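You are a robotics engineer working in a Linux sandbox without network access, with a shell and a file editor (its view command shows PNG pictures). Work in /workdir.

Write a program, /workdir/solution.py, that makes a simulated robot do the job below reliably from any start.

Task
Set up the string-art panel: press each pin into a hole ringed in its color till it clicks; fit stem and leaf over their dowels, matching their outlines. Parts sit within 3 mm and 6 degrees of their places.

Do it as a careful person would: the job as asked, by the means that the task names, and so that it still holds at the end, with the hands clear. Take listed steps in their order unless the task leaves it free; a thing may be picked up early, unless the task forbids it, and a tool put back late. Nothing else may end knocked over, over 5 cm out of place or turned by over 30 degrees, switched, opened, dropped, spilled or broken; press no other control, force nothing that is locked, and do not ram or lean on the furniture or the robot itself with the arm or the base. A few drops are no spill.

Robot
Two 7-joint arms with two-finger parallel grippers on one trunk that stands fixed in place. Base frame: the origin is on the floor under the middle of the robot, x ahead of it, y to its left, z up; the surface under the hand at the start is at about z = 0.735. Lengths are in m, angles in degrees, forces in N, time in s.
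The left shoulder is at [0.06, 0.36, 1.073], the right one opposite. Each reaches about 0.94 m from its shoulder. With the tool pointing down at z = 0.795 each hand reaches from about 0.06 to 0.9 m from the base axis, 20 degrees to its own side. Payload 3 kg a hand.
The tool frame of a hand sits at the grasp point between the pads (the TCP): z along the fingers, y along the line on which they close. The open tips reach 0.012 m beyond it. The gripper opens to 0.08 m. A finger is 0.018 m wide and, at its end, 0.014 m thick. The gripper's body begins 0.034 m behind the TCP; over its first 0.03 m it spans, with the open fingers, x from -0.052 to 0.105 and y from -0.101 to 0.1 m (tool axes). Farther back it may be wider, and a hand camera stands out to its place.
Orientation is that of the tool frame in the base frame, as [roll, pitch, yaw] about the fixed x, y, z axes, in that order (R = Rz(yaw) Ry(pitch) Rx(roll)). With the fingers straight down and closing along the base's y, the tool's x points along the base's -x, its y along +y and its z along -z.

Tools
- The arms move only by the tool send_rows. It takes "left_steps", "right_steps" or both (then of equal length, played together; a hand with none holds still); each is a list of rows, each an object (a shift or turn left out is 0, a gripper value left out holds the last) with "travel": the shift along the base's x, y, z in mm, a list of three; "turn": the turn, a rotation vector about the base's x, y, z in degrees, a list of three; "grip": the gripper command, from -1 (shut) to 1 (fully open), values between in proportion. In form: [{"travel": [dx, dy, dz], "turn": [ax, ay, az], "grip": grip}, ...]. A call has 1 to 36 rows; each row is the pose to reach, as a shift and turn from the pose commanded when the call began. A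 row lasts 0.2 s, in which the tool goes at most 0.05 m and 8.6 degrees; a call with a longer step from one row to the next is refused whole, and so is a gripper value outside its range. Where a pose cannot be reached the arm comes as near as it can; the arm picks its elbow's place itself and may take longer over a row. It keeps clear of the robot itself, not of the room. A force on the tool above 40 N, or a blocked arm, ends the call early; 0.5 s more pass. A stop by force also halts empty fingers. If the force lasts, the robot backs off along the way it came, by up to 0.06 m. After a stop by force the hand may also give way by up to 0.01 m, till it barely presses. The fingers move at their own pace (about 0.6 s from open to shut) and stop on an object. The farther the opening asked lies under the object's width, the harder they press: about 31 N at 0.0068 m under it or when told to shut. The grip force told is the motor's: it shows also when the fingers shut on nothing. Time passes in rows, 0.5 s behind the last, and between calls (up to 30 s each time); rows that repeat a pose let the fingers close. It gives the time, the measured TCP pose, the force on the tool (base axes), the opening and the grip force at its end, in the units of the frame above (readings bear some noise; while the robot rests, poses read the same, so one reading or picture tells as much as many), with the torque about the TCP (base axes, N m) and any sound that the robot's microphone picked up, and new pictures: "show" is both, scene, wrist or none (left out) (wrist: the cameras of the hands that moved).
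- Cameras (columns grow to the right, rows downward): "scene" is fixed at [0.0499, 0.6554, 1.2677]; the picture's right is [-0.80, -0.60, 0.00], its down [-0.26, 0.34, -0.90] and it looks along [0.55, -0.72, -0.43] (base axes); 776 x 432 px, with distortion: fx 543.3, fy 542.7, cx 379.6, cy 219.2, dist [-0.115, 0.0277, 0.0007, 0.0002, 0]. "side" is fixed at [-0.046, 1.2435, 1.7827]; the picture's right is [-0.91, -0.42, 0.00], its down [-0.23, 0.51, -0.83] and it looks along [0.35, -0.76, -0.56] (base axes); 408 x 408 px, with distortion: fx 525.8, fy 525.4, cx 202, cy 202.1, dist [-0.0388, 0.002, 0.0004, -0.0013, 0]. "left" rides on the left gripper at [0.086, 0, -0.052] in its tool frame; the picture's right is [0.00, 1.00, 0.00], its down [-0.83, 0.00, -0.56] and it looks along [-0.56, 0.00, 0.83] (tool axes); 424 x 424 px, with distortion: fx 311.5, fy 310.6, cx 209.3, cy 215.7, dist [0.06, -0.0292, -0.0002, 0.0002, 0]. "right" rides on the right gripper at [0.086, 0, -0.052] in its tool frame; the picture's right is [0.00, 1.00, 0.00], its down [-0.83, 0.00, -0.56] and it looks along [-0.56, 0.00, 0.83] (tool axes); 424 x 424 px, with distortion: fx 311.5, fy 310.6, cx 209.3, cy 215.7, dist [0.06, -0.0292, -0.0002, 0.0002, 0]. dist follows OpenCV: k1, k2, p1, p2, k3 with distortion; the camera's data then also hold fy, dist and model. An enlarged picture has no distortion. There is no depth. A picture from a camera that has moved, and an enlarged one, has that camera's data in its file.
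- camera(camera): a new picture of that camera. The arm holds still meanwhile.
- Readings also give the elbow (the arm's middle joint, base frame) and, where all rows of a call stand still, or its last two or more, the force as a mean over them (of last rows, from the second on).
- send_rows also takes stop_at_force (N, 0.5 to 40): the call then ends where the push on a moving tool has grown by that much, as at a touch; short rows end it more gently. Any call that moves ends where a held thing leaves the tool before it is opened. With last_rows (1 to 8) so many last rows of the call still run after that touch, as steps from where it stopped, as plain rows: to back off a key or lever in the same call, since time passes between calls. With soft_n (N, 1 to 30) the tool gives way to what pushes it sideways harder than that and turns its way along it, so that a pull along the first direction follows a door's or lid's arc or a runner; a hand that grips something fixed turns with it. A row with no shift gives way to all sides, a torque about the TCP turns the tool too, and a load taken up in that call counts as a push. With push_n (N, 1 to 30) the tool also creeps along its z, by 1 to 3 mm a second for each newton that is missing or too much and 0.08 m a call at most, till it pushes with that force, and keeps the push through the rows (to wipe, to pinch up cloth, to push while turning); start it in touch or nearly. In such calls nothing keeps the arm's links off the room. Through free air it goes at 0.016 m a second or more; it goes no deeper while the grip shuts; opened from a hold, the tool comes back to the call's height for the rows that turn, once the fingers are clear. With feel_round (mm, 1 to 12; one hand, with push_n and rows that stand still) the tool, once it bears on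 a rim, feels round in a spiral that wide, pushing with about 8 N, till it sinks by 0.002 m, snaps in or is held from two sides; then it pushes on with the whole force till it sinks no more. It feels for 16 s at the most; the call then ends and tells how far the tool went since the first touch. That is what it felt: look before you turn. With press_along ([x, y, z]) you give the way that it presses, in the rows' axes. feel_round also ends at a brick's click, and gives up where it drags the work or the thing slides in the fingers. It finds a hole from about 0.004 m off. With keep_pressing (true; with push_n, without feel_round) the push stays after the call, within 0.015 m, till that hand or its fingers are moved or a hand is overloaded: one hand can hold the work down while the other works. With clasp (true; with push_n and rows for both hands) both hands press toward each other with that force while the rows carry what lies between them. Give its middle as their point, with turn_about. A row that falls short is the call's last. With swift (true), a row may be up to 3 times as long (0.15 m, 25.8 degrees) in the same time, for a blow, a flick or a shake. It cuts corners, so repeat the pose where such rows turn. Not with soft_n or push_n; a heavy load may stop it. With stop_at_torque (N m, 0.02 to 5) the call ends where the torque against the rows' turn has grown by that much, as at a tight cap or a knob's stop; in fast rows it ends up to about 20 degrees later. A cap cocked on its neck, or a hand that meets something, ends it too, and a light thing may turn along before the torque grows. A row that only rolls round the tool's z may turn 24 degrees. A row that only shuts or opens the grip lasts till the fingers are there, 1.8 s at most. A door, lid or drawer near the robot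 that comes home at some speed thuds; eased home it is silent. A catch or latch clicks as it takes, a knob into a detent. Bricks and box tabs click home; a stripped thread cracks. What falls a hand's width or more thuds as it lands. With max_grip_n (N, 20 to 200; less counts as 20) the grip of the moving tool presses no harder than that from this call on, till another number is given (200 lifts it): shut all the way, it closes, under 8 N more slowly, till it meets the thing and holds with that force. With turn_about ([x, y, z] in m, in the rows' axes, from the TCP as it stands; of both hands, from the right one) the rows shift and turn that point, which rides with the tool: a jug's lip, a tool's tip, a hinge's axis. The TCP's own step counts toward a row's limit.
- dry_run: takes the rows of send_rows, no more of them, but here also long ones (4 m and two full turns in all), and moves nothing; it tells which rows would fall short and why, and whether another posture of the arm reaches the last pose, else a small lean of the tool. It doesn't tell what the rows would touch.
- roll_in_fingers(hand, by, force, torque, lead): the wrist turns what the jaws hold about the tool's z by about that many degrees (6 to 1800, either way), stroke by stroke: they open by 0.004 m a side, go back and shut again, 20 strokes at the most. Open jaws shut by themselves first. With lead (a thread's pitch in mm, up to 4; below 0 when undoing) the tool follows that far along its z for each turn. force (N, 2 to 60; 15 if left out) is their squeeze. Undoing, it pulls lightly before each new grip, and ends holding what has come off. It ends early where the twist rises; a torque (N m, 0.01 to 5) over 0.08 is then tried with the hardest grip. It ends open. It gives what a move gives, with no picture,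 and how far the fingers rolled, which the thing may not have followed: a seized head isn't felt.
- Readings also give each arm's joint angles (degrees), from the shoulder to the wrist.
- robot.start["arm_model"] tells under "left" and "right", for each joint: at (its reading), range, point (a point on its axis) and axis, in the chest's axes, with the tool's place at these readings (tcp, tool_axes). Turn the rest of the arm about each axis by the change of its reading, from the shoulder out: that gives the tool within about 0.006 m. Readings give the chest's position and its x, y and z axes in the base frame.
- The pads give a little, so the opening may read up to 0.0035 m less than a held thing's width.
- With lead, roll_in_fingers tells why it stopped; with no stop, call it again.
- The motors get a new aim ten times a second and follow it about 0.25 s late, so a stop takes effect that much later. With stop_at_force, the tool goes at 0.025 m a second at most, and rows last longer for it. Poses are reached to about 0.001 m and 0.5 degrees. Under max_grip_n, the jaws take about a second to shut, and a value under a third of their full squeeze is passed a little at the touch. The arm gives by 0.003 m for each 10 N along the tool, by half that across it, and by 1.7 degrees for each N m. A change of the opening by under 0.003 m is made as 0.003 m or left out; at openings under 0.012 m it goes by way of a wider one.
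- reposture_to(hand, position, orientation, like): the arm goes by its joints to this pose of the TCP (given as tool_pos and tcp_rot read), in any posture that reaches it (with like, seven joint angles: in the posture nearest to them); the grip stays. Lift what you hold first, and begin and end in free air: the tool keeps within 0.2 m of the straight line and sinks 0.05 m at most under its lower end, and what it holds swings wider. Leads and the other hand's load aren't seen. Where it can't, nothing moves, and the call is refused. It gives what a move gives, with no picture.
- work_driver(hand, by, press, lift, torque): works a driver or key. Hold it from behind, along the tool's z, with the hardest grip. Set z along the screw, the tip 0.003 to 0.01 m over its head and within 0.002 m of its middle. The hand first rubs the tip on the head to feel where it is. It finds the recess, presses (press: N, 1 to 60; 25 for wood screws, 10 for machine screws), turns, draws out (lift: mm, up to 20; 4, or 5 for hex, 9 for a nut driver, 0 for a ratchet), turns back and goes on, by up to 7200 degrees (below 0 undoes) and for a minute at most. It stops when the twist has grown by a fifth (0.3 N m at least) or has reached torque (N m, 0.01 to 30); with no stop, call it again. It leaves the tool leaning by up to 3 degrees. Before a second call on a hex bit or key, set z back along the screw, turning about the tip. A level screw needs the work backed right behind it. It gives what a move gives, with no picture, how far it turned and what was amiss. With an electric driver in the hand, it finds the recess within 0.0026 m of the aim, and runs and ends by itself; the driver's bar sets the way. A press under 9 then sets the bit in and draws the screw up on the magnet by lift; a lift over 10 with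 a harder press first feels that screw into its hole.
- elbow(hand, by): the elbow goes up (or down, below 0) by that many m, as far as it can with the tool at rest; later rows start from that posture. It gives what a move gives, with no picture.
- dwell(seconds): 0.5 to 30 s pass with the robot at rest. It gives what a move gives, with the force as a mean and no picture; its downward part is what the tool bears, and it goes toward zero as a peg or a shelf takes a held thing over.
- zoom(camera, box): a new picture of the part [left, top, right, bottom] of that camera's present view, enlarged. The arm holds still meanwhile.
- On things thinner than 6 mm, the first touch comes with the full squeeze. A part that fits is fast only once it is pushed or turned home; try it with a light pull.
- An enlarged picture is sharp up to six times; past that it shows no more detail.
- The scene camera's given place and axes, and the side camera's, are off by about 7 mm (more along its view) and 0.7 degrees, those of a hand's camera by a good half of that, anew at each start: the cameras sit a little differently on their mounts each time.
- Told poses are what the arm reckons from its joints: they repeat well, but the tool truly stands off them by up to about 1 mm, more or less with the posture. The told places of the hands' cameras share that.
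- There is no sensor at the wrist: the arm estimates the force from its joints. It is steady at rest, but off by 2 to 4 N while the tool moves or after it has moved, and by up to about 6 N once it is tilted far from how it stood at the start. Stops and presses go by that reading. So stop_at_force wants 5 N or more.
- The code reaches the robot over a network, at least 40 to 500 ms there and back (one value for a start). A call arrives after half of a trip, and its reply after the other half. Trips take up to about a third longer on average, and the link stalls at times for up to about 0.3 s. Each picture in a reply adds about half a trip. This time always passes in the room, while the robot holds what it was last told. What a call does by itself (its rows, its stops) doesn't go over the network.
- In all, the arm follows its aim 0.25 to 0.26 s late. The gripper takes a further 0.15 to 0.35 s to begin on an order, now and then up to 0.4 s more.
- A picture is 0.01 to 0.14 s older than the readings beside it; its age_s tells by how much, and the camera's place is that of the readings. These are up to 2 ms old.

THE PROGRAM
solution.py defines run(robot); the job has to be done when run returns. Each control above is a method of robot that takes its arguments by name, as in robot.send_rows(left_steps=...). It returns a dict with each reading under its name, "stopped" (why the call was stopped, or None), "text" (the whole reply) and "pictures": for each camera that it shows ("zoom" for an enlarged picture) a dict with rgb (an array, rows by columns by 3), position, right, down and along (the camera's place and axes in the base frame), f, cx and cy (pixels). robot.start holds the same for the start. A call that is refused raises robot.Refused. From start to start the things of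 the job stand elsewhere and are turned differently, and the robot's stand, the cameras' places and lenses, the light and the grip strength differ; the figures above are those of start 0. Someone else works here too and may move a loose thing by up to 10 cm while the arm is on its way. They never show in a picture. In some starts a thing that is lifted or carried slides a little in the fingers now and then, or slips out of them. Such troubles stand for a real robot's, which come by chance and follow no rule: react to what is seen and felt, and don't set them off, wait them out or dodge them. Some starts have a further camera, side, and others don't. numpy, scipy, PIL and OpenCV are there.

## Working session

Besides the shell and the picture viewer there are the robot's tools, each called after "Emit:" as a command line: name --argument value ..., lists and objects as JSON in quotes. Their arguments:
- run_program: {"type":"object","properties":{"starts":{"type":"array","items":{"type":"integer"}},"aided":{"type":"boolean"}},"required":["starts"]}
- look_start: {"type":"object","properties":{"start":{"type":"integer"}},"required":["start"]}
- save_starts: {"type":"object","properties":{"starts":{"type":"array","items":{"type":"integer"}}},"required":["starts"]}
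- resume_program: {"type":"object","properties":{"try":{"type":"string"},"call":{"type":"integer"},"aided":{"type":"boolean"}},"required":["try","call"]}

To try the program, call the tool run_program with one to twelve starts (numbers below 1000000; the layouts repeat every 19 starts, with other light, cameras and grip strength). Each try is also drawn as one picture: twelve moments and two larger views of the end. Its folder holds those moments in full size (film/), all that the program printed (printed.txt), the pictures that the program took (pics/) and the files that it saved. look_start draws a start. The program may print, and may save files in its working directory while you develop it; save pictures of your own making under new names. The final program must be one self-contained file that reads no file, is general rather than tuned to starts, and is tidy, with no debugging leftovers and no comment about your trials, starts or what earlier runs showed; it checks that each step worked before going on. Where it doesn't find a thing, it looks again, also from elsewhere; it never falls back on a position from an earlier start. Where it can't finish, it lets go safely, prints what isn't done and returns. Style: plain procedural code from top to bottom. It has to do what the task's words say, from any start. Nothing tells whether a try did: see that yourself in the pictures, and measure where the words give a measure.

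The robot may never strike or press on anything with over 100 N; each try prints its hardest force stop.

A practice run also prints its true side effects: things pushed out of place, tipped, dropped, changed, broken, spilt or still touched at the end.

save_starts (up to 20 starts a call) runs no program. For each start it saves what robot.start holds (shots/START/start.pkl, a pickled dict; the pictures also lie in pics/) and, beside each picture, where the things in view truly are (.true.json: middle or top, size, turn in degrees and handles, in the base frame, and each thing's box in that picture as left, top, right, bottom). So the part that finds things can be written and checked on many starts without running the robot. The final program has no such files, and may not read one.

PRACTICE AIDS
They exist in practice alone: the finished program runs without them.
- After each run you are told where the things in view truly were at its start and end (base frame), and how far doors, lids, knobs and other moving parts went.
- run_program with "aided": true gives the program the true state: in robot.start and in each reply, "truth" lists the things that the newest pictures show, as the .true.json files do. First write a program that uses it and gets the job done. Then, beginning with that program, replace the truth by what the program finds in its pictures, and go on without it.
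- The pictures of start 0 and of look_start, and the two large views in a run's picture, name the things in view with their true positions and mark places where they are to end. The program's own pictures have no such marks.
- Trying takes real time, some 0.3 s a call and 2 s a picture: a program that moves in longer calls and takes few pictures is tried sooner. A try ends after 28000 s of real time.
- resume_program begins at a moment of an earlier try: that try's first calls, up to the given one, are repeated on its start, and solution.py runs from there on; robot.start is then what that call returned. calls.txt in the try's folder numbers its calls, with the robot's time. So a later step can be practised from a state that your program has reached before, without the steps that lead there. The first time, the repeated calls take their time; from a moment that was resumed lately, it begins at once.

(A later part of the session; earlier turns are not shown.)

```bash
cd /workdir && dev/build.sh final && wc solution.py && cat dev/build.sh && ls src && sed -n 1,330p solution.py
```

```text
 1632  9752 77201 solution.py
#!/bin/bash
# build.sh [dev|final] [extra files]
cd /workdir; mode=$1; shift
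cat src/*.py "$@" > solution.py
[ "$mode" = dev ] && cat dev/spy.py >> solution.py
python3 -c "import ast;ast.parse(open('solution.py').read())"
a_head.py
b_geom.py
c_panel.py
d_parts.py
e_room.py
f_motion.py
g_survey.py
h_handle.py
i_place.py
"""Set up the string-art panel: ten pins into their ringed holes, then stem and leaf.

Pins lie on their sides, so the right hand picks each one up by the head, lets the left
hand hold it by the shank, takes the head again from behind and presses it in.
Lengths are in metres; the angles of poses are in radians, those of hands in degrees.
"""
import contextlib
import functools
import itertools
import math

import cv2
import numpy as np
from scipy import ndimage
from scipy.optimize import least_squares
from scipy.spatial.transform import Rotation

MM = 0.001
UP = np.array([0.0, 0.0, 1.0])

# The hand, in tool axes.
EYE = np.array([0.086, 0.0, -0.052])
GAZE = np.array([-0.562, 0.0, 0.827])
FINGER_TIP = 12 * MM
WIDE_OPEN = 80 * MM
FINGER_HALF_WIDTH, FINGER_THICK = 9.5 * MM, 15 * MM
HAND_BOXES = (([-22, -105, -100], [22, 105, -34]), ([-53, -18, -85], [0, 18, -44]),
              ([20, -14, -90], [98, 14, -45]), ([98, -14, -90], [111, 14, -58]), ([-55, -55, -270], [55, 55, -100]))
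SIDE = {"left": 1, "right": -1}
SHOULDER = np.array([0.06, 0.36, 1.073])
WRIST_BACK, WRIST_OFFSET, WRIST_REACH = 0.207, 0.088, (0.25, 0.70)
TUCKED = -10.0

# Where the hands wait, and from where they look over the table: position and (yaw, pitch, roll).
REST = {"left": ([0.46, 0.40, 0.98], [-90, 0, 0]), "right": ([0.60, -0.40, 1.06], [80, 0, 0])}
LOOKOUTS = {hand: [([x, y, 1.03], [0, pitch, 0]) for x, y, pitch in
                   ((0.46, outer, 34), (0.66, outer, 15), (0.66, inner, 15), (0.46, inner, 34))]
            for hand, outer, inner in (("left", 0.195, 0.02), ("right", -0.33, -0.155))}
VISE = [-90, -90, 0]
TOPPLING = 45

# The table, and heights above it.
TABLE_HEIGHT = 0.735
CHART_LOW, CHART_HIGH = np.array([0.15, -0.65]), np.array([1.0, 0.5])
CLUTTER_HEIGHT, POST_HEIGHT = 0.023, 0.042
CARRY_HEIGHT, TRAVEL_HEIGHT, HANDOVER_HEIGHT = 0.044, 0.09, 0.19
LEAFLET_SLOPE, LEAFLET_HEIGHT = 2.1, 0.28

# The panel, in its own axes: y runs from the pumpkin to the stem.
PANEL_HALF = 105 * MM
PANEL_THICK = 18 * MM
RING_RADIUS = 8 * MM
HOLES = np.array([[76 * np.cos(a), 56 * np.sin(a) - 28, 0] for a in np.radians(np.arange(10) * 36)]) * MM
DOWELS = {"stem": np.array([[0, 54, 0], [-1, 76, 0]]) * MM, "leaf": np.array([[40, 65.2, 0], [60, 74.5, 0]]) * MM}
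DOWEL_HEIGHT = 10 * MM

# A pin, in its own axes: z runs from the middle of its head to its tip. Rows of (z, radius).
PIN_PROFILE = np.array([[-6.5, 5], [-4.5, 7], [5, 7], [6.5, 5.5], [6.51, 3.2], [12, 3.2], [12.01, 5.5],
                        [14.5, 5.5], [14.51, 3], [25, 3], [26.5, 1.9]]) * MM
PIN_TOP, PIN_COLLAR, PIN_TIP = -6.5 * MM, 14.5 * MM, 26.5 * MM
PIN_DROOP = 9.0
PIN_COLOURS = ("orange", "white")
PIN_SEAT = np.array([0, 0, 4 * MM])
HOLDER_THICK = 20 * MM

# The cutouts' top faces, in their own axes: x runs from one hole to the other.
LEAF_EDGE = [[33.6 * np.sin(a), 33.6 * np.cos(a) - 19.6] for a in np.radians(np.linspace(54.3, -54.3, 9))[:-1]]
OUTLINES = {"leaf": np.vstack([LEAF_EDGE, -np.array(LEAF_EDGE)]) * MM,
            "stem": np.array([[-20.6, 12.4], [-21.6, -11.6], [-2.9, -8.5], [12.8, -10.2], [24.9, 2.1],
                              [17.3, 11.5], [-0.5, 7.5]]) * MM}
HOLE_OFFSET = {"leaf": 11.45 * MM, "stem": 11.0 * MM}
CUTOUT_THICK = 12 * MM
CUTOUT_BORE = 3.5 * MM
SEARCH_TURNS = np.radians(np.arange(0, 360, 6))
STRAY_TILE = 0.06

# The belief given to a part that has just been dropped or moved, so that it is looked for first.
URGENT = 50

# What has been measured so far in this run.
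world = {}


# ---------------------------------------------------------------- geometry

def first_of(options):
    return next((option for option in options if option is not None), None)


def turn(axis, degrees):
    return Rotation.from_euler(axis, degrees, degrees=True).as_matrix()


def unit(vector):
    vector = np.asarray(vector, float)
    return vector / (np.linalg.norm(vector, axis=-1, keepdims=True) + 1e-12)


def off_line(degrees):
    """By how many degrees a direction is off a line."""
    return abs((degrees + 90) % 180 - 90)


def distance_to(points, others):
    """How far each point is from the nearest of the others, as seen from above."""
    return np.linalg.norm(points[..., None, :2] - np.reshape(others, (-1, 3))[:, :2], axis=-1).min(-1, initial=1)


def heading(angle):
    return np.array([np.cos(angle), np.sin(angle), 0.0])


def placed(points, pose):
    """Points of a level thing whose pose is [x, y, z, yaw]."""
    return np.asarray(points) @ turn("z", np.degrees(pose[3])).T + pose[:3]


def hand_axes(yaw=0.0, pitch=0.0, roll=0.0):
    """Tool axes with the fingers down; pitch raises the camera's side."""
    return turn("z", yaw) @ np.diag([-1.0, 1.0, -1.0]) @ turn("x", roll) @ turn("y", pitch)


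def box_points(low, high, step):
    """Points on the faces of a box."""
    ticks = [np.linspace(a, b, int(np.ceil((b - a) / step)) + 1) for a, b in zip(low, high)]
    points = np.stack(np.meshgrid(*ticks, indexing="ij"), -1).reshape(-1, 3)
    return points[(np.isclose(points, low) | np.isclose(points, high)).any(1)]


# ---------------------------------------------------------------- pictures

def make_view(hand, picture, opening):
    told = np.column_stack([picture["right"], picture["down"], picture["along"]])
    view = {"hand": hand, "rgb": picture["rgb"].astype(np.float32), "f": picture["f"], "opening": opening,
            "centre": np.array([picture["cx"], picture["cy"]]),
            "told": (picture["position"] + UP * world["height_error"][hand], Rotation.from_matrix(told).as_matrix())}
    return corrected(view, world["mount_error"][hand])


def corrected(view, error):
    """The view with its camera moved from the told place by error (a shift and a turn)."""
    eye, axes = view["told"]
    return dict(view, eye=eye + axes @ error[:3], axes=axes @ Rotation.from_rotvec(error[3:6]).as_matrix())


def in_tool(view):
    """The same view with its camera given in tool axes."""
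    return corrected(dict(view, told=world["mount"][view["hand"]]), world["mount_error"][view["hand"]])


def project(view, points):
    local = (points - view["eye"]) @ view["axes"]
    return local[..., :2] / np.maximum(local[..., 2:], 1e-3) * view["f"] + view["centre"]


def ground_points(view, z):
    """Where the ray of each pixel meets a level plane."""
    rows, columns = np.indices(view["rgb"].shape[:2])
    rays = np.dstack([columns - view["centre"][0], rows - view["centre"][1], np.full(rows.shape, view["f"])])
    rays = rays @ view["axes"].T
    return view["eye"] + rays * (z - view["eye"][2]) / np.minimum(rays[..., 2:], -1)


def unhidden(view):
    """Mask of the pixels that the fingers leave free."""
    mask = np.ones(view["rgb"].shape[:2], np.uint8)
    half = view["opening"] / 2
    for low, high in (([-14, -4, -8], [14, 19, 16]), ([-15, -2, -34], [15, 31, -6])):
        corners = box_points(low, high, 100) * MM + [0, half, 0]
        for side in (1, -1):
            pixels = project(in_tool(view), corners * [1, side, 1])
            cv2.fillConvexPoly(mask, cv2.convexHull(np.clip(pixels, -9000, 9000).astype(np.int32)), 0)
    return mask


def make_grid(low, high, z, cell):
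    """Level grid of points; its first index runs along x."""
    xs, ys = (np.arange(a, b + cell / 2, cell) for a, b in zip(low[:2], high[:2]))
    x, y = np.meshgrid(xs, ys, indexing="ij")
    return np.stack([x, y, np.full_like(x, z)], -1)


def sampled(image, pixels):
    pixels = pixels.astype(np.float32)
    return cv2.remap(image, pixels[..., 0], pixels[..., 1], cv2.INTER_LINEAR)


def overhead(views, grid, layer):
    """A layer of the views laid out on the grid, each cell from the steepest view of it."""
    best = np.zeros(grid.shape[:2])
    result = np.zeros(grid.shape[:2] + views[0][layer].shape[2:], np.float32)
    for view in views:
        pixels = project(view, grid)
        steep = unit(view["eye"] - grid)[..., 2] * (sampled(unhidden(view).astype(np.float32), pixels) > 0.99)
        better = steep > best
        result[better] = sampled(view[layer], pixels)[better]
        best = np.maximum(best, steep)
    return result, best > 0


def turned_stencils(paint, reach, cell, angles):
    """paint(x, y) sampled on a square grid, once for each turn of the thing."""
    ticks = np.arange(-round(reach / cell), round(reach / cell) + 1) * cell
    x, y = np.meshgrid(ticks, ticks, indexing="ij")
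    for angle in angles:
        c, s = np.cos(angle), np.sin(angle)
        yield angle, np.asarray(paint(x * c + y * s, y * c - x * s), np.float32)


# ---------------------------------------------------------------- the panel

def paint_panel(x, y):
    bright = (np.abs(x) < PANEL_HALF) & (np.abs(y) < PANEL_HALF)
    bright &= np.hypot((np.abs(x) - 38 * MM) / 50, (y + 28 * MM) / 65) > MM
    bright &= np.hypot(x / 45, (y + 28 * MM) / 68) > MM
    for hole in HOLES:
        bright |= np.hypot(x - hole[0], y - hole[1]) < RING_RADIUS
    return bright


def search_panel(views, low, high, cell, angles, least=0.5):
    """Rough pose of the panel's face within an area, or None."""
    grid = make_grid(low, high, world["table"] + PANEL_THICK, cell)
    red = overhead(views, grid, "rgb")[0][..., 0].copy()
    best, pose = least, None
    for angle, stencil in turned_stencils(paint_panel, 0.118, cell, angles):
        score = cv2.matchTemplate(red, stencil, cv2.TM_CCOEFF_NORMED)
        if score.max() > best:
            i, j = np.array(np.unravel_index(score.argmax(), score.shape)) + len(stencil) // 2
            best, pose = score.max(), np.append(grid[i, j], angle)
    return pose


def find_ring(view, guess, slack):
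    """Middle and colour of the printed ring near a point, or None."""
    cell = 0.25 * MM
    reach = 10 * MM
    grid = make_grid(guess - reach - slack, guess + reach + slack, guess[2], cell)
    stencil = next(turned_stencils(lambda x, y: (np.hypot(x, y) > 3.4 * MM) & (np.hypot(x, y) < RING_RADIUS),
                                   reach, cell, [0]))[1]
    red = sampled(view["rgb"][..., 0], project(view, grid))
    score = cv2.matchTemplate(red, stencil, cv2.TM_CCOEFF_NORMED)
    if score.max() < 0.5:
        return None
    middle = grid[tuple(np.array(np.unravel_index(score.argmax(), score.shape)) + len(stencil) // 2)]
    rays = np.array([heading(a) for a in np.radians(np.arange(0, 360, 6))])
    radii = np.arange(6.0, 10.6, 0.1) * MM
    if sampled(unhidden(view).astype(np.float32), project(view, middle + rays[None] * reach)).min() < 0.99:
        return None
    for _ in range(2):
        strip = sampled(view["rgb"], project(view, middle + rays[:, None] * radii[:, None]))
        slope = np.linalg.norm(ndimage.gaussian_filter1d(strip, 4, axis=1, order=1, mode="nearest"), axis=2)
        weight = np.maximum(slope - 0.6 * slope.max(1, keepdims=True), 1e-9)
        edge = weight @ radii / weight.sum(1)
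        clear = slope.max(1) > 0.6 * np.median(slope.max(1))
        design = np.column_stack([rays[clear, :2], np.ones(clear.sum())])
        fit = least_squares(lambda q: design @ q - edge[clear] / MM, [0, 0, 8], loss="cauchy", f_scale=0.1)
        middle = middle + np.append(fit.x[:2], 0) * MM
    if (np.abs(fit.fun) < 0.3).sum() < 0.6 * len(rays) or abs(fit.x[2] - 8.2) > 0.8:
        return None
    red, _, blue = np.median(strip[:, :5].reshape(-1, 3), 0)
    return {"at": middle, "pixel": project(view, middle), "colour": "orange" if red > 1.5 * blue else "white"}


def find_rings(view, pose, slack):
    found = {k: find_ring(view, hole, slack) for k, hole in enumerate(placed(HOLES, pose))}
    return {k: ring for k, ring in found.items() if ring}


def find_dowel(view, guess):
    """Foot of the dowel near a point, or None."""
    cell = 0.2 * MM
    grid = make_grid(guess - 14 * MM, guess + 14 * MM, guess[2] + DOWEL_HEIGHT / 2, cell)
    rgb = sampled(cv2.GaussianBlur(view["rgb"], (0, 0), 1.5), project(view, grid)) + 8
    warmth = rgb[..., 0] / rgb[..., 2]
    warmth = warmth / np.median(warmth) - 1
    blobs = ndimage.label(warmth > max(0.06, 0.4 * np.percentile(warmth[30:-30, 30:-30], 95)))[0]
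    sizes = np.bincount(blobs[45:-45, 45:-45].ravel(), minlength=2)
    blob = ndimage.binary_fill_holes(blobs == sizes[1:].argmax() + 1)
    if not 20 < blob.sum() * (cell / MM) ** 2 < 130:
        return None
    return grid[blob].mean(0) - UP * DOWEL_HEIGHT / 2


def over_panel(points, margin=0.0):
    local = (points - world["panel"][:3]) @ turn("z", np.degrees(world["panel"][3]))
    return np.abs(local[..., :2]).max(-1) < PANEL_HALF + margin


def solve_mount(views, pose):
    """Where a hand's camera truly sits and where the panel lies, from several views of its rings."""
    sightings = []
    for view in views:
        rough = search_panel([view], pose[:2] - 0.15, pose[:2] + 0.15, 2 * MM, pose[3] + np.radians([-3, 0, 3]))
        rings = find_rings(view, pose if rough is None else rough, 10 * MM)
        if len(rings) >= 5:
            sightings.append((view, list(rings), np.array([ring["pixel"] for ring in rings.values()])))
    if len(sightings) < 3:
        return None
    start = np.concatenate([np.zeros(6), pose])
    spread = np.array([0.005, 0.005, 0.01, 0.01, 0.01, 0.01, 1, 1, 0.003, 1])

    def misses(q):
        parts = [(project(corrected(view, q[:6]), placed(HOLES[ks], q[6:])) - pixels).ravel()
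                 for view, ks, pixels in sightings]
        return np.concatenate(parts + [0.5 * (q - start) / spread])

    fit = least_squares(misses, start, loss="soft_l1", f_scale=0.4, x_scale=0.002)
    if np.median(np.abs(fit.fun)) > 0.4 or np.percentile(np.abs(fit.fun), 90) > 1.5:
        return None
    return fit.x[:6], fit.x[6:]


# ---------------------------------------------------------------- pins and cutouts in pictures

def ramp(values, zero, one):
    return np.clip((values - zero) / (one - zero), 0, 1).astype(np.float32)


def tinge(strong, weak, share):
    """Where one colour exceeds another by a share, without the fringe into which blur spreads that."""
    core = ramp((strong - weak) / np.maximum(ndimage.maximum_filter(strong - weak, 11), 0.01), 0.3, 0.5)
    return core * ramp((strong / weak - 1) / share, 0.7, 1.3)


def with_layers(view):
    """The view with layers that tell how much each pixel looks like each material, judged against the table."""
    rgb = cv2.GaussianBlur(view["rgb"], (0, 0), 0.8) + 8
    visible = unhidden(view) > 0
    level = rgb.max(2)
```

```bash
cd /workdir && sed -n 330,800p solution.py
```

```text
    level = rgb.max(2)
    ground = ground_points(view, world["table"] + PANEL_THICK)
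    around = visible & (ground[..., 0] > world["nearest"] - 0.05) & ~over_panel(ground, 5 * MM)
    around = around if around.mean() > 0.15 else visible
    low, high = np.percentile(level[around], [8, 35])
    relative = rgb / np.median(rgb[around & (level >= low) & (level <= high)], 0)
    grey = around & (relative.max(2) < 1.2 * relative.min(2)) & (relative.min(2) < 1.7) & (level < 180)
    blur = min(0.02 * view["f"] / abs(view["eye"][2] - world["table"]), 60)
    for _ in range(2):
        weight = ndimage.binary_erosion(grey, iterations=2).astype(np.float32)[..., None]
        mean = (rgb * weight).sum((0, 1)) / (weight.sum() + 1) + 1
        local = cv2.GaussianBlur(np.dstack([rgb * weight, weight])[::4, ::4], (0, 0), blur / 4)
        local = cv2.resize(local, rgb.shape[1::-1])
        local = (local[..., :3] + 0.003 * mean) / (local[..., 3:] + 0.003)
        relative = rgb / local
        tint = relative.max(2) / relative.min(2)
        grey = around & (tint < 1.2) & (relative.min(2) < 1.25)
    red, green, blue = relative.transpose(2, 0, 1)
    levels = world["table_levels"][view["hand"]]
    levels.append(mean[1])
    lit = np.maximum(max(mean[1], np.median(levels)) / local[..., 1], 1)
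    excess = relative.max(2) - np.minimum(relative.min(2), 1.2 * lit)
    excess /= np.clip(relative.min(2), 1, lit)
    layers = {"table": ramp(excess / np.maximum(0.3, 0.42 * ndimage.maximum_filter(excess, 13)), 1.3, 0.7),
              "plain": ramp(tint, 1.35, 1.2),
              "white": ramp(tint, 1.35, 1.2) * ramp(relative.min(2), 1.15, 1.45),
              "orange": tinge(red, green, 0.25) * ramp(red / blue, 1.35, 1.65),
              "wood": (1 - tinge(red, green, 0.33)) * ramp(red / blue, 1.06, 1.17) * ramp(red / green, 0.87, 0.95),
              "stem": tinge(red, green, 0.17) * ramp(red / blue, 1.2, 1.42),
              "leaf": tinge(green, red, 0.08) * ramp(green / blue, 1.15, 1.35),
              "level": view["rgb"].max(2)}
    return dict(view, **{name: layer * visible for name, layer in layers.items()})


def pin_radius(z):
    return np.interp(z, PIN_PROFILE[:, 0], PIN_PROFILE[:, 1], left=-1, right=-1)


def paint_pin(x, y):
    """Head, the band round the head, shank and the strips beside the shank of a pin lying along x."""
    x, y = x / MM, np.abs(y) / MM
    off = np.hypot(np.maximum(np.abs(x) - 4, 0), np.maximum(y - 4.5, 0))
    return [off < 1.2, (off > 4) & (off < 7) & (x < 6), (x > 16) & (x < 25) & (y < 2.1),
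            (x > 17) & (x < 27) & (y > 4.5) & (y < 7.5)]


def paint_cutout(kind):
    """Face, holes and the band round a cutout."""
    canvas = np.zeros((400, 400), np.uint8)
    cv2.fillPoly(canvas, [np.round(OUTLINES[kind] / MM * 4 + 200).astype(np.int32)], 1)
    depth = (ndimage.distance_transform_edt(canvas) - ndimage.distance_transform_edt(1 - canvas)) / 4

    def paint(x, y):
        inside = ndimage.map_coordinates(depth, [y / MM * 4 + 200, x / MM * 4 + 200], order=1, cval=-99)
        hole = np.hypot(np.abs(x) - HOLE_OFFSET[kind], y) / MM
        return [(inside > 0.5) & (hole > 4.5), hole < 2.5, (inside < -1.5) & (inside > -7)]
    return paint


@functools.cache
def part_stencils(kind):
    """For each region of a part, a matrix that averages a 71 mm patch over it, one column for each turn."""
    paint = paint_cutout(kind) if kind in OUTLINES else paint_pin
    stack = np.array([stencil for _, stencil in turned_stencils(paint, 35 * MM, MM, SEARCH_TURNS)])
    stack = stack.reshape(stack.shape[:2] + (-1,)).transpose(1, 2, 0)
    return stack / stack.sum(1, keepdims=True)


def patches(layer, cells):
    windows = np.lib.stride_tricks.sliding_window_view(np.pad(layer, 35), (71, 71))
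    return windows[cells].reshape(-1, 71 * 71)


def peaks(score):
    return [tuple(cell) for cell in np.argwhere((score > 0.25) & (score == ndimage.maximum_filter(score, 21)))]


def standing_pin(kind, hole):
    return {"kind": kind, "at": hole + UP * PIN_COLLAR, "axes": hand_axes(), "floor": hole[2]}


def spot_lying(view, kind, low, high):
    """Candidates for pins or cutouts of one kind that lie on the table within an area."""
    is_cutout = kind in OUTLINES
    grid = make_grid(low, high, world["table"] + (CUTOUT_THICK if is_cutout else 7.5 * MM), MM)
    own, level = (sampled(view[name], project(view, grid)) for name in (kind, "level"))
    filled = cv2.blur(own, (9, 9))
    likely = filled * (1 - cv2.blur(own, (71, 71) if is_cutout else (23, 23))) * (filled > 0.5) * ~over_panel(grid)
    cells = np.nonzero(likely > max(0.2, np.sort(likely, None)[-3000:][0]))
    own = patches(own, cells)
    if is_cutout:
        face, holes, band = part_stencils(kind)
        level = patches(level, cells)
        score = (own @ face) ** 3 * (1 - own @ band) * ramp(level @ holes / (level @ face + 1), 0.95, 0.4)
    else:
        head, band, shank, strips = part_stencils("pin")
        pixels = project(view, grid - UP * 3.5 * MM)
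        wood, table = (patches(sampled(view[name], pixels), cells) for name in ("wood", "table"))
        score = (own @ head) * (1 - own @ band) * (wood @ shank) * np.sqrt(table @ strips)
    best, best_angle = np.zeros_like(filled), np.zeros_like(filled)
    best[cells], best_angle[cells] = score.max(1), np.degrees(SEARCH_TURNS[score.argmax(1)])
    lie = turn("y", 0 if is_cutout else 90 + PIN_DROOP)
    return [{"kind": kind, "at": grid[cell], "axes": turn("z", best_angle[cell]) @ lie, "floor": world["table"],
             "score": best[cell]} for cell in peaks(best)]


def spot_standing(view, kind, low, high):
    """Candidates for pins of one colour that stand in the wooden holder."""
    grid = make_grid(low, high, world["table"] + HOLDER_THICK, MM)
    own, wood = (sampled(view[name], project(view, grid + UP * PIN_COLLAR)) for name in (kind, "wood"))
    radius = np.hypot(*np.mgrid[-16:17, -16:17])
    disc, ring = (region / region.sum() for region in (radius < 6.5, (radius > 10) & (radius < 16)))
    score = cv2.filter2D(own, -1, disc) * cv2.filter2D(wood * (1 - own), -1, ring) ** 2 * ~over_panel(grid)
    return [dict(standing_pin(kind, grid[cell]), score=score[cell]) for cell in peaks(score)]


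def resting_poses(kind, at):
    """The ways in which a part may lie or stand at a point, each with points of it and the layer that shows them."""
    if kind in OUTLINES:
        marks = {kind: np.array([[0, 5, 0], [0, -5, 0], [18, 2, 0], [-18, 0, 0]])}
        poses = [(at, turn("z", yaw), marks) for yaw in np.degrees(SEARCH_TURNS)]
    else:
        marks = {"orange" if kind == "orange" else "plain": box_points([-3, -3, -3], [3, 3, 3], 9),
                 "wood": np.array([[0, 0, 19], [0, 0, 24]])}
        poses = [(at, turn("z", yaw) @ turn("y", 90 + PIN_DROOP), marks) for yaw in np.degrees(SEARCH_TURNS)]
        poses += [(at, np.eye(3), marks), (at + UP * PIN_COLLAR, hand_axes(), {"unbroken": np.array([[0, 0, -6]])})]
    for origin, axes, marks in poses:
        yield ({"kind": kind, "at": origin, "axes": axes, "floor": world["table"]},
               {layer: origin + points @ axes.T * MM for layer, points in marks.items()})


def spot_stray(view, kind, centre):
    """The likeliest place, going by its edges, for a dropped part within a small tile, whatever it lies on."""
    at = np.append(centre[:2], world["table"] + PANEL_THICK)
    margin, size = 40, round(STRAY_TILE / MM) + 1
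    grid = make_grid(at - STRAY_TILE / 2 - margin * MM, at + STRAY_TILE / 2 + margin * MM, at[2], MM)
    pixels, tile = project(view, grid), grid[margin:-margin, margin:-margin]
    rgb = sampled(cv2.GaussianBlur(view["rgb"], (0, 0), 0.5 * np.linalg.norm(pixels[70, 70] - pixels[70, 71])), pixels)
    edges = ((np.gradient(rgb, axis=0) + 1j * np.gradient(rgb, axis=1)) ** 2).sum(2)
    edges /= np.abs(edges) + 5 ** 2
    layers = {name: sampled(view[name], pixels) for name in (kind, "plain", "wood", "level")}
    evenness = ndimage.minimum_filter(layers["level"], 8) / (ndimage.maximum_filter(layers["level"], 8) + 1)
    layers["unbroken"] = ndimage.minimum_filter(layers[kind], 7) * ramp(evenness, 0.6, 0.75)

    def flat(points):
        rays = points - view["eye"]
        return (view["eye"] + rays * (at[2] - view["eye"][2]) / rays[:, 2:] - at)[:, :2] / MM

    def under(layer, points):
        cells = np.clip(np.round(flat(points)).astype(int) + margin, 0, 2 * margin)
        return np.lib.stride_tricks.sliding_window_view(layer, (size, size))[cells[:, 0], cells[:, 1]]

    dowels = placed(np.vstack(list(DOWELS.values())), world["panel"])
    for x, y in flat(np.vstack([dowels, dowels + UP * DOWEL_HEIGHT])) + len(grid) // 2:
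        cv2.circle(layers["wood"], (round(y), round(x)), 5, 0, -1)
    candidates = []
    for part, marks in resting_poses(kind, at):
        points, normals = (array[::3] for array in contour(part, view["eye"]))
        outward = unit(flat(points + normals * MM) - flat(points)) @ [1, -1j]
        score = np.tensordot(outward ** 2, under(edges, points), 1).real / len(points)
        for name, spots in marks.items():
            score *= np.sqrt(under(layers[name], spots).mean(0))
        if is_upright(part):
            lookalikes = fixed_posts() + list(placed(HOLES, world["panel"])) * ("wood" in marks)
            score *= 0.7 * (distance_to(tile, lookalikes) > 9 * MM)
        candidates.append(dict(part, at=part["at"] - at + tile.reshape(-1, 3)[score.argmax()], score=score.max()))
    return max(candidates, key=lambda part: part["score"])


def find_parts(view, kinds, low, high):
    """The pins and cutouts of some kinds that a view shows within an area."""
    parts = []
    for kind in kinds:
        parts += [fit_part([view], part, [3, 3, 0.3, 2, 2, 10]) for part in spot_lying(view, kind, low, high)]
        if kind in PIN_COLOURS:
            parts += [fit_part([view], part, [3, 3, 0.3, 1, 1, 1]) for part in spot_standing(view, kind, low, high)]
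    return [dict(part, belief=part["match"] * np.sqrt(part["score"]), stray=False) for part in parts]


def find_strays(views, kinds, low, high):
    """The dropped parts of some kinds that the views show within an area. Their heights are only guessed."""
    tiles = make_grid(low + STRAY_TILE / 2, high - STRAY_TILE / 2, world["table"] + PANEL_THICK, STRAY_TILE)
    numbered = [dict(view, number=np.full(view["table"].shape, k, np.float32)) for k, view in enumerate(views)]
    numbers, seen = overhead(numbered, tiles, "number")
    parts = []
    for (centre, number), kind in itertools.product(zip(tiles[seen], numbers[seen]), kinds):
        view = views[round(number)]
        part = spot_stray(view, kind, centre)
        if part["score"] > 0.25:
            part = fit_part([view], part, [3, 3, 5, 10, 10, 10])
            parts.append(dict(part, belief=part["match"] * np.sqrt(part["score"]), stray=True))
    return parts


def pin_contour(pin, eye, detailed):
    """Points on a pin's outline (if detailed, also on its rims) as seen from the eye, and the outward directions."""
    axis = pin["axes"][:, 2]
    side = unit(np.cross(axis, eye - pin["at"]))
    zs = np.arange(-4.25, 25, 0.5) * MM
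    points = [np.outer(zs, axis) + np.outer(pin_radius(zs), sign * side) for sign in (1, -1)]
    tangents = [np.tile(axis, (2 * len(zs), 1))]
    for z, radius in PIN_PROFILE:
        angles = np.arange(0, 2 * np.pi, 0.5 * MM / radius)
        spokes = np.outer(np.cos(angles), side) + np.outer(np.sin(angles), np.cross(axis, side))
        points.append(z * axis + radius * spokes)
        tangents.append(np.cross(axis, spokes))
    points, tangents = np.vstack(points), np.vstack(tangents)
    rays = unit(points + pin["at"] - eye)
    normals = unit(np.cross(tangents, rays))
    normals *= np.sign((normals * (points - np.outer(points @ axis, axis))).sum(1, keepdims=True))
    probes, depths = points + 0.12 * MM * normals, np.arange(-18, -0.7 if detailed else 18, 0.5) * MM
    along = (probes @ axis)[:, None] + np.outer(rays @ axis, depths)
    squares = (probes ** 2).sum(1)[:, None] + 2 * np.outer((probes * rays).sum(1), depths) + depths ** 2
    clear = (squares - along ** 2 > np.maximum(pin_radius(along), 0) ** 2).all(1)
    clear &= points[:, 2] + pin["at"][2] > pin["floor"] - MM if "floor" in pin else np.abs(points[:, 1]) < 6 * MM
    return points[clear] + pin["at"], normals[clear]


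def cutout_contour(part, eye):
    """Points on a cutout's outline and on the rims of its holes, and the outward direction at each."""
    corners = OUTLINES[part["kind"]]
    points, outward = [], []
    for a, b in zip(corners, np.roll(corners, -1, 0)):
        for distance in np.arange(1.5 * MM, np.linalg.norm(b - a) - MM, MM):
            point = np.append(a + unit(b - a) * distance, 0)
            outward.append(unit([b[1] - a[1], a[0] - b[0], 0]))
            wall_shows = outward[-1] @ (part["axes"].T @ (eye - part["at"]) - point) > 0
            points.append(point - UP * CUTOUT_THICK * wall_shows)
    for sign in (1, -1):
        for angle in np.radians(np.arange(0, 360, 6)):
            points.append(heading(angle) * CUTOUT_BORE + [sign * HOLE_OFFSET[part["kind"]], 0, 0])
            outward.append(-heading(angle))
    points, outward = np.array(points) @ part["axes"].T + part["at"], np.array(outward) @ part["axes"].T
    normals = unit(np.cross(np.cross(part["axes"][:, 2], outward), points - eye))
    return points, normals * np.sign((normals * outward).sum(1, keepdims=True))


def contour(part, eye, detailed=False):
    return cutout_contour(part, eye) if part["kind"] in OUTLINES else pin_contour(part, eye, detailed)


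def nearest_edges(view, points, normals, reach):
    """For each outline point: how far out the picture's edge lies, its contrast and whether it is bright inside."""
    offsets = np.linspace(-reach, reach, 41)
    pixels = project(view, points[:, None] + normals[:, None] * offsets[:, None])
    pixel_size = np.linalg.norm(points.mean(0) - view["eye"]) / view["f"]
    sigma = max(1.0, pixel_size * 20 / reach)
    strip = sampled(cv2.GaussianBlur(view["rgb"], (0, 0), 0.8), pixels)
    change = ndimage.gaussian_filter1d(strip, sigma, axis=1, order=1, mode="nearest") * sigma * 2.5
    slope = np.linalg.norm(change, axis=2)
    peak = (np.sqrt(slope) * np.exp(-0.5 * (offsets / reach) ** 2)).argmax(1)
    rows = np.arange(len(points))
    near = np.abs(np.arange(41) - peak[:, None]) <= 3 * sigma
    weight = np.maximum(slope - 0.7 * slope[rows, peak][:, None], 1e-9) * near
    inside = (pixels.min((1, 2)) > 1) & (pixels.max((1, 2)) < len(view["rgb"]) - 2)
    return (weight @ offsets / weight.sum(1), slope[rows, peak] * inside,
            -np.sign(change[rows, peak].sum(1)) * pixel_size)


def fit_part(views, guess, spread, reach=2 * MM):
    """Move a part's outline onto the edges in the views; spread (mm, degrees) says how sure the guess is."""
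    stiffness = 1 / np.concatenate([np.array(spread[:3]) * MM, np.radians(spread[3:]), [0.3]])
    part = dict(guess)
    for fraction in (1, 1, 0.7, 0.5, 0.35, 0.25, 0, 0):
        rows, gaps, contrasts, reaches = [], [], [], []
        for view in views:
            width = max(fraction * reach, 0.5 * MM, 4 * np.linalg.norm(part["at"] - view["eye"]) / view["f"])
            points, normals = contour(part, view["eye"], width < 0.8 * MM)
            gap, contrast, glow = nearest_edges(view, points, normals, width)
            rows.append(np.column_stack([normals, np.cross(points - part["at"], normals), glow]))
            gaps.append(gap)
            contrasts.append(contrast)
            reaches.append(np.full(len(gap), width))
        rows, gaps, contrasts, reaches = (np.concatenate(x) for x in (rows, gaps, contrasts, reaches))
        pull = np.concatenate([guess["at"] - part["at"],
                               Rotation.from_matrix(guess["axes"] @ part["axes"].T).as_rotvec(), [0.3]])
        step = np.zeros(7)
        for scale in (1.0, 0.5, 0.25, 0.15):
            weight = ramp(contrasts, 6, 25) / np.sqrt(1 + ((gaps - rows @ step) / (scale * reaches)) ** 4)
            weight = weight / (0.6 * reaches)
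            step = np.linalg.lstsq(np.vstack([rows * weight[:, None], np.diag(stiffness)]),
                                   np.concatenate([gaps * weight, pull * stiffness]), rcond=None)[0]
        part["at"] = part["at"] + step[:3]
        part["axes"] = Rotation.from_rotvec(step[3:6]).as_matrix() @ part["axes"]
    part["match"] = float(np.mean((np.abs(gaps - rows @ step) < 0.33 * reaches) & (contrasts > 10)))
    return part


# ---------------------------------------------------------------- room to work

def cells_of(points):
    index = np.round((np.clip(points[..., :2], CHART_LOW, CHART_HIGH) - CHART_LOW) / MM).astype(int)
    return index[..., 0], index[..., 1]


def chart(views, low, high):
    """Note where in an area the views show the bare table. Gives the mask of what they show covered."""
    grid = make_grid(np.round(low, 3), high, world["table"] + 8 * MM, MM)
    bare, seen = overhead(views, grid, "table")
    panel = over_panel(grid)
    world["bare"][cells_of(grid[seen])] = ndimage.median_filter((bare > 0.5) & ~panel, 3)[seen]
    return (bare <= 0.5) & seen & ~over_panel(grid, 15 * MM)


def chart_table(views):
    """Chart the table, the wall at its right edge, and for each y the foot of the leaflets at its far side."""
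    covered = ndimage.binary_opening(chart(views, CHART_LOW, CHART_HIGH), np.ones((3, 11)))
    blobs = ndimage.label(ndimage.binary_dilation(covered, np.ones((5, 1))))[0]
    leaflets = np.isin(blobs, blobs[-1]) & covered
    feet = np.where(leaflets.any(0), CHART_LOW[0] + leaflets.argmax(0) * MM, CHART_HIGH[0])
    world["leaflet_feet"] = ndimage.minimum_filter1d(feet, 31)
    world["wall"] = CHART_LOW[1] + (world["bare"].sum(0) > 100).argmax() * MM


def headroom(position, angles):
    """How far the gripper's body stays above the things on the table and off the wall."""
    points = hand_points() @ hand_axes(*angles).T + position
    behind_foot = points[:, 0] - world["leaflet_feet"][cells_of(points)[1]] + 5 * MM
    tops = np.clip(behind_foot * LEAFLET_SLOPE, CLUTTER_HEIGHT, LEAFLET_HEIGHT)
    tops = np.maximum(tops, POST_HEIGHT * (post_distance(points) < 22 * MM))
    return min((points[:, 2] - tops).min() - world["table"], points[:, 1].min() - world["wall"])


def fixed_posts():
    """Where the dowels and the pins that are already set stand."""
    if world["panel"] is None:
        return []
    holes = sorted(world["filled"] | set(world["unpressed"]))
    return list(placed(np.vstack([HOLES[holes], *DOWELS.values()]), world["panel"]))


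def post_distance(points, but=None):
    """How far points are from the nearest dowel, or pin that stands or lies above the table."""
    pins = [part for part in world["parts"] if part["kind"] in PIN_COLOURS and part is not but
            and part["at"][2] > world["table"] + 14 * MM and part["belief"] > 0.55]
    return distance_to(points, fixed_posts() + [pin["at"] + pin["axes"][:, 2] * z * MM
                                                for pin in pins for z in (0, 10, 20)])


@functools.cache
def hand_points():
    return np.vstack([box_points(low, high, 20) for low, high in HAND_BOXES]) * MM


def overreach(hand, position, axes):
    """The shift by which a tool pose lies beyond the arm's reach."""
    fingers = axes[:, 2]
    arm = position - fingers * WRIST_BACK - SHOULDER * [1, SIDE[hand], 1]
    stretch = np.hypot(arm @ fingers, np.linalg.norm(np.cross(arm, fingers)) - WRIST_OFFSET)
    return unit(arm) * (stretch - np.clip(stretch, *WRIST_REACH))


def workable(hand, position, angles):
    """The angles with the yaw counted as the wrist can take it; None if out of reach or short of room."""
    axes = hand_axes(*angles)
    x, y, _ = position - axes[:, 2] * WRIST_BACK - SHOULDER * [1, SIDE[hand], 1]
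    easy_yaw = np.degrees(np.arctan2(y, x)) - 45 * SIDE[hand]
    twist = (angles[0] - easy_yaw + 180) % 360 - 180
    lifted = np.append(position[:2], world["table"] + TRAVEL_HEIGHT)
    out_of_reach = any(overreach(hand, point, axes).any() for point in (position, lifted))
    if out_of_reach or abs(twist) > 150 or headroom(position, angles) < 0:
        return None
    return np.array([easy_yaw + twist, angles[1], angles[2]])


def is_upright(part):
    return part["kind"] in PIN_COLOURS and abs(part["axes"][2, 2]) > 0.7


def middle(part):
    return part["at"] + part["axes"][:, 2] * (PIN_TOP + PIN_TIP) / 2 * (part["kind"] in PIN_COLOURS)


def lengthwise(part):
    """The way a part points, in degrees."""
    x, y, _ = part["axes"][:, 0 if part["kind"] in OUTLINES else 2]
    return np.degrees(np.arctan2(y, x))


def silhouette(part):
    return contour(part, part["at"] + [0, 0.01, 1])[0]


def cleared(bare, part):
    """A copy of the chart without a part."""
    canvas = bare.astype(np.uint8)
    hull = cv2.convexHull(np.column_stack(cells_of(silhouette(part))[::-1]).astype(np.int32))
    cv2.fillConvexPoly(canvas, hull, 1)
    cv2.polylines(canvas, [hull], True, 1, 4)
    return canvas > 0


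def room_around(part):
    """A function that tells how far points are from the nearest other thing."""
    grid = make_grid(np.round(part["at"] - 0.08, 3), part["at"] + 0.08, 0, MM)
    free = cleared(world["bare"], part)[cells_of(grid)]
    if part["floor"] > world["table"] + 12 * MM:
        free = post_distance(grid, part) > 7 * MM
    free[0] = False
    room = (ndimage.distance_transform_edt(free) - ndimage.distance_transform_edt(~free) - 0.5) * MM
    return lambda points: ndimage.map_coordinates(room, np.moveaxis(points - grid[0, 0], -1, 0)[:2] / MM, order=1)


def place_fingers(outline, room, position, angles):
    """Where along the closing line each finger has the most play, and the lesser of the two plays."""
    axes = hand_axes(angles[0])
    corners = box_points([-FINGER_HALF_WIDTH, 0, -8 * MM], [FINGER_HALF_WIDTH, 0, FINGER_TIP], 1)
    back, front = np.sort(corners @ turn("y", angles[1])[0])[[0, -1]]
    sole = make_grid([back, 0], [front, FINGER_THICK], 0, MM).reshape(-1, 3)
    local = (outline - position) @ axes
    between = local[(local[:, 0] > back - 2 * MM) & (local[:, 0] < front + 2 * MM), 1]
    gaps = np.arange(6, 1, -0.5) * MM
    faces, plays = [], []
    for side in (1, -1):
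        reach = (between * side).max() + gaps
        soles = (sole + reach[:, None, None] * [0, 1, 0]) * [1, side, 1]
        play = np.minimum(gaps, room(soles @ axes.T + position).min(1))
        faces.append(side * reach[play.argmax()])
        plays.append(play.max())
    return faces, min(plays)


def reaching_down(point, angles):
    """Tool position with the pads over a point of a surface and the finger tips just clear of it."""
    axes = hand_axes(*angles)
    lowest = FINGER_TIP * abs(axes[2, 2]) + FINGER_HALF_WIDTH * abs(axes[2, 0])
    pad = axes @ [-3 * MM * np.sign(np.round(angles[1])), 0, 7 * MM]
    return point - pad * [1, 1, 0] + UP * (lowest + 1.2 * MM)


def plan_grip(hand, part):
    """The best grip from above. A grip that isn't 'direct' only serves to move the part to a better place."""
    outline, room = silhouette(part), room_around(part)
    floor = part["at"][2] + PIN_SEAT[2] - FINGER_TIP - MM if part["axes"][2, 2] < -0.7 else part["floor"]
    best = None
    for skew in sorted(range(0, 360, 10), key=lambda skew: skew % 180):
        slant = 0 if is_upright(part) else off_line(skew)
        point = np.append((part["at"] if slant < 45 else middle(part))[:2], floor)
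        yaw = lengthwise(part) + skew
        flaw = 0.04 * min(slant, 100 - slant) + 1.5 * (40 < slant < 80) + 2.2 * (slant > 0)
        failed = [grip["position"] for grip in part["failed"] if off_line(yaw - grip["angles"][0]) < 7]
        flaw += 2 * len(failed)
        if best and best["merit"] > 4 - flaw:
            continue
        leans = ([yaw, pitch, 0] for pitch in (0, 12, -12, 22, 30, -20))
        angles = first_of(workable(hand, reaching_down(point, lean), lean) for lean in leans)
        if angles is None:
            continue
        axes = hand_axes(yaw)
        finishes = slant == 0 and can_finish(hand, part, angles)
        flaw += 0.03 * abs(angles[1]) + 0.002 * abs(angles[0] + 60 * SIDE[hand])
        extent = (outline - point) @ axes[:, 0] / MM if slant < 45 else [-6, 6]
        for slide in range(-20, 21, 2):
            position = reaching_down(point, angles) + axes[:, 0] * slide * MM
            if min(extent) <= slide <= max(extent) and all(abs((position - at) @ axes[:, 0]) > 3 * MM for at in failed):
                faces, play = place_fingers(outline, room, position, angles)
                direct = finishes and abs(slide) <= 4
                merit = (min(3 * play / MM - 3, play / MM, 4) - flaw - 0.3 * abs(slide) ** 0.5
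                         - 2.2 * (slant == 0 and not direct))
                if not best or merit > best["merit"]:
                    best = {"hand": hand, "position": position + axes[:, 1] * np.mean(faces), "angles": angles,
                            "opening": faces[0] - faces[1], "direct": direct, "merit": merit}
    return best


def can_finish(hand, part, angles):
    """Whether a hand that takes a part at these angles can bring it to its place without putting it down."""
    if is_upright(part):
        return angles[1] == 0 and part["axes"][2, 2] < -0.99
    if part["kind"] in PIN_COLOURS:
        return hand == "right" and hand_axes(*angles)[:, 2] @ part["axes"][:, 2] > -0.03
```

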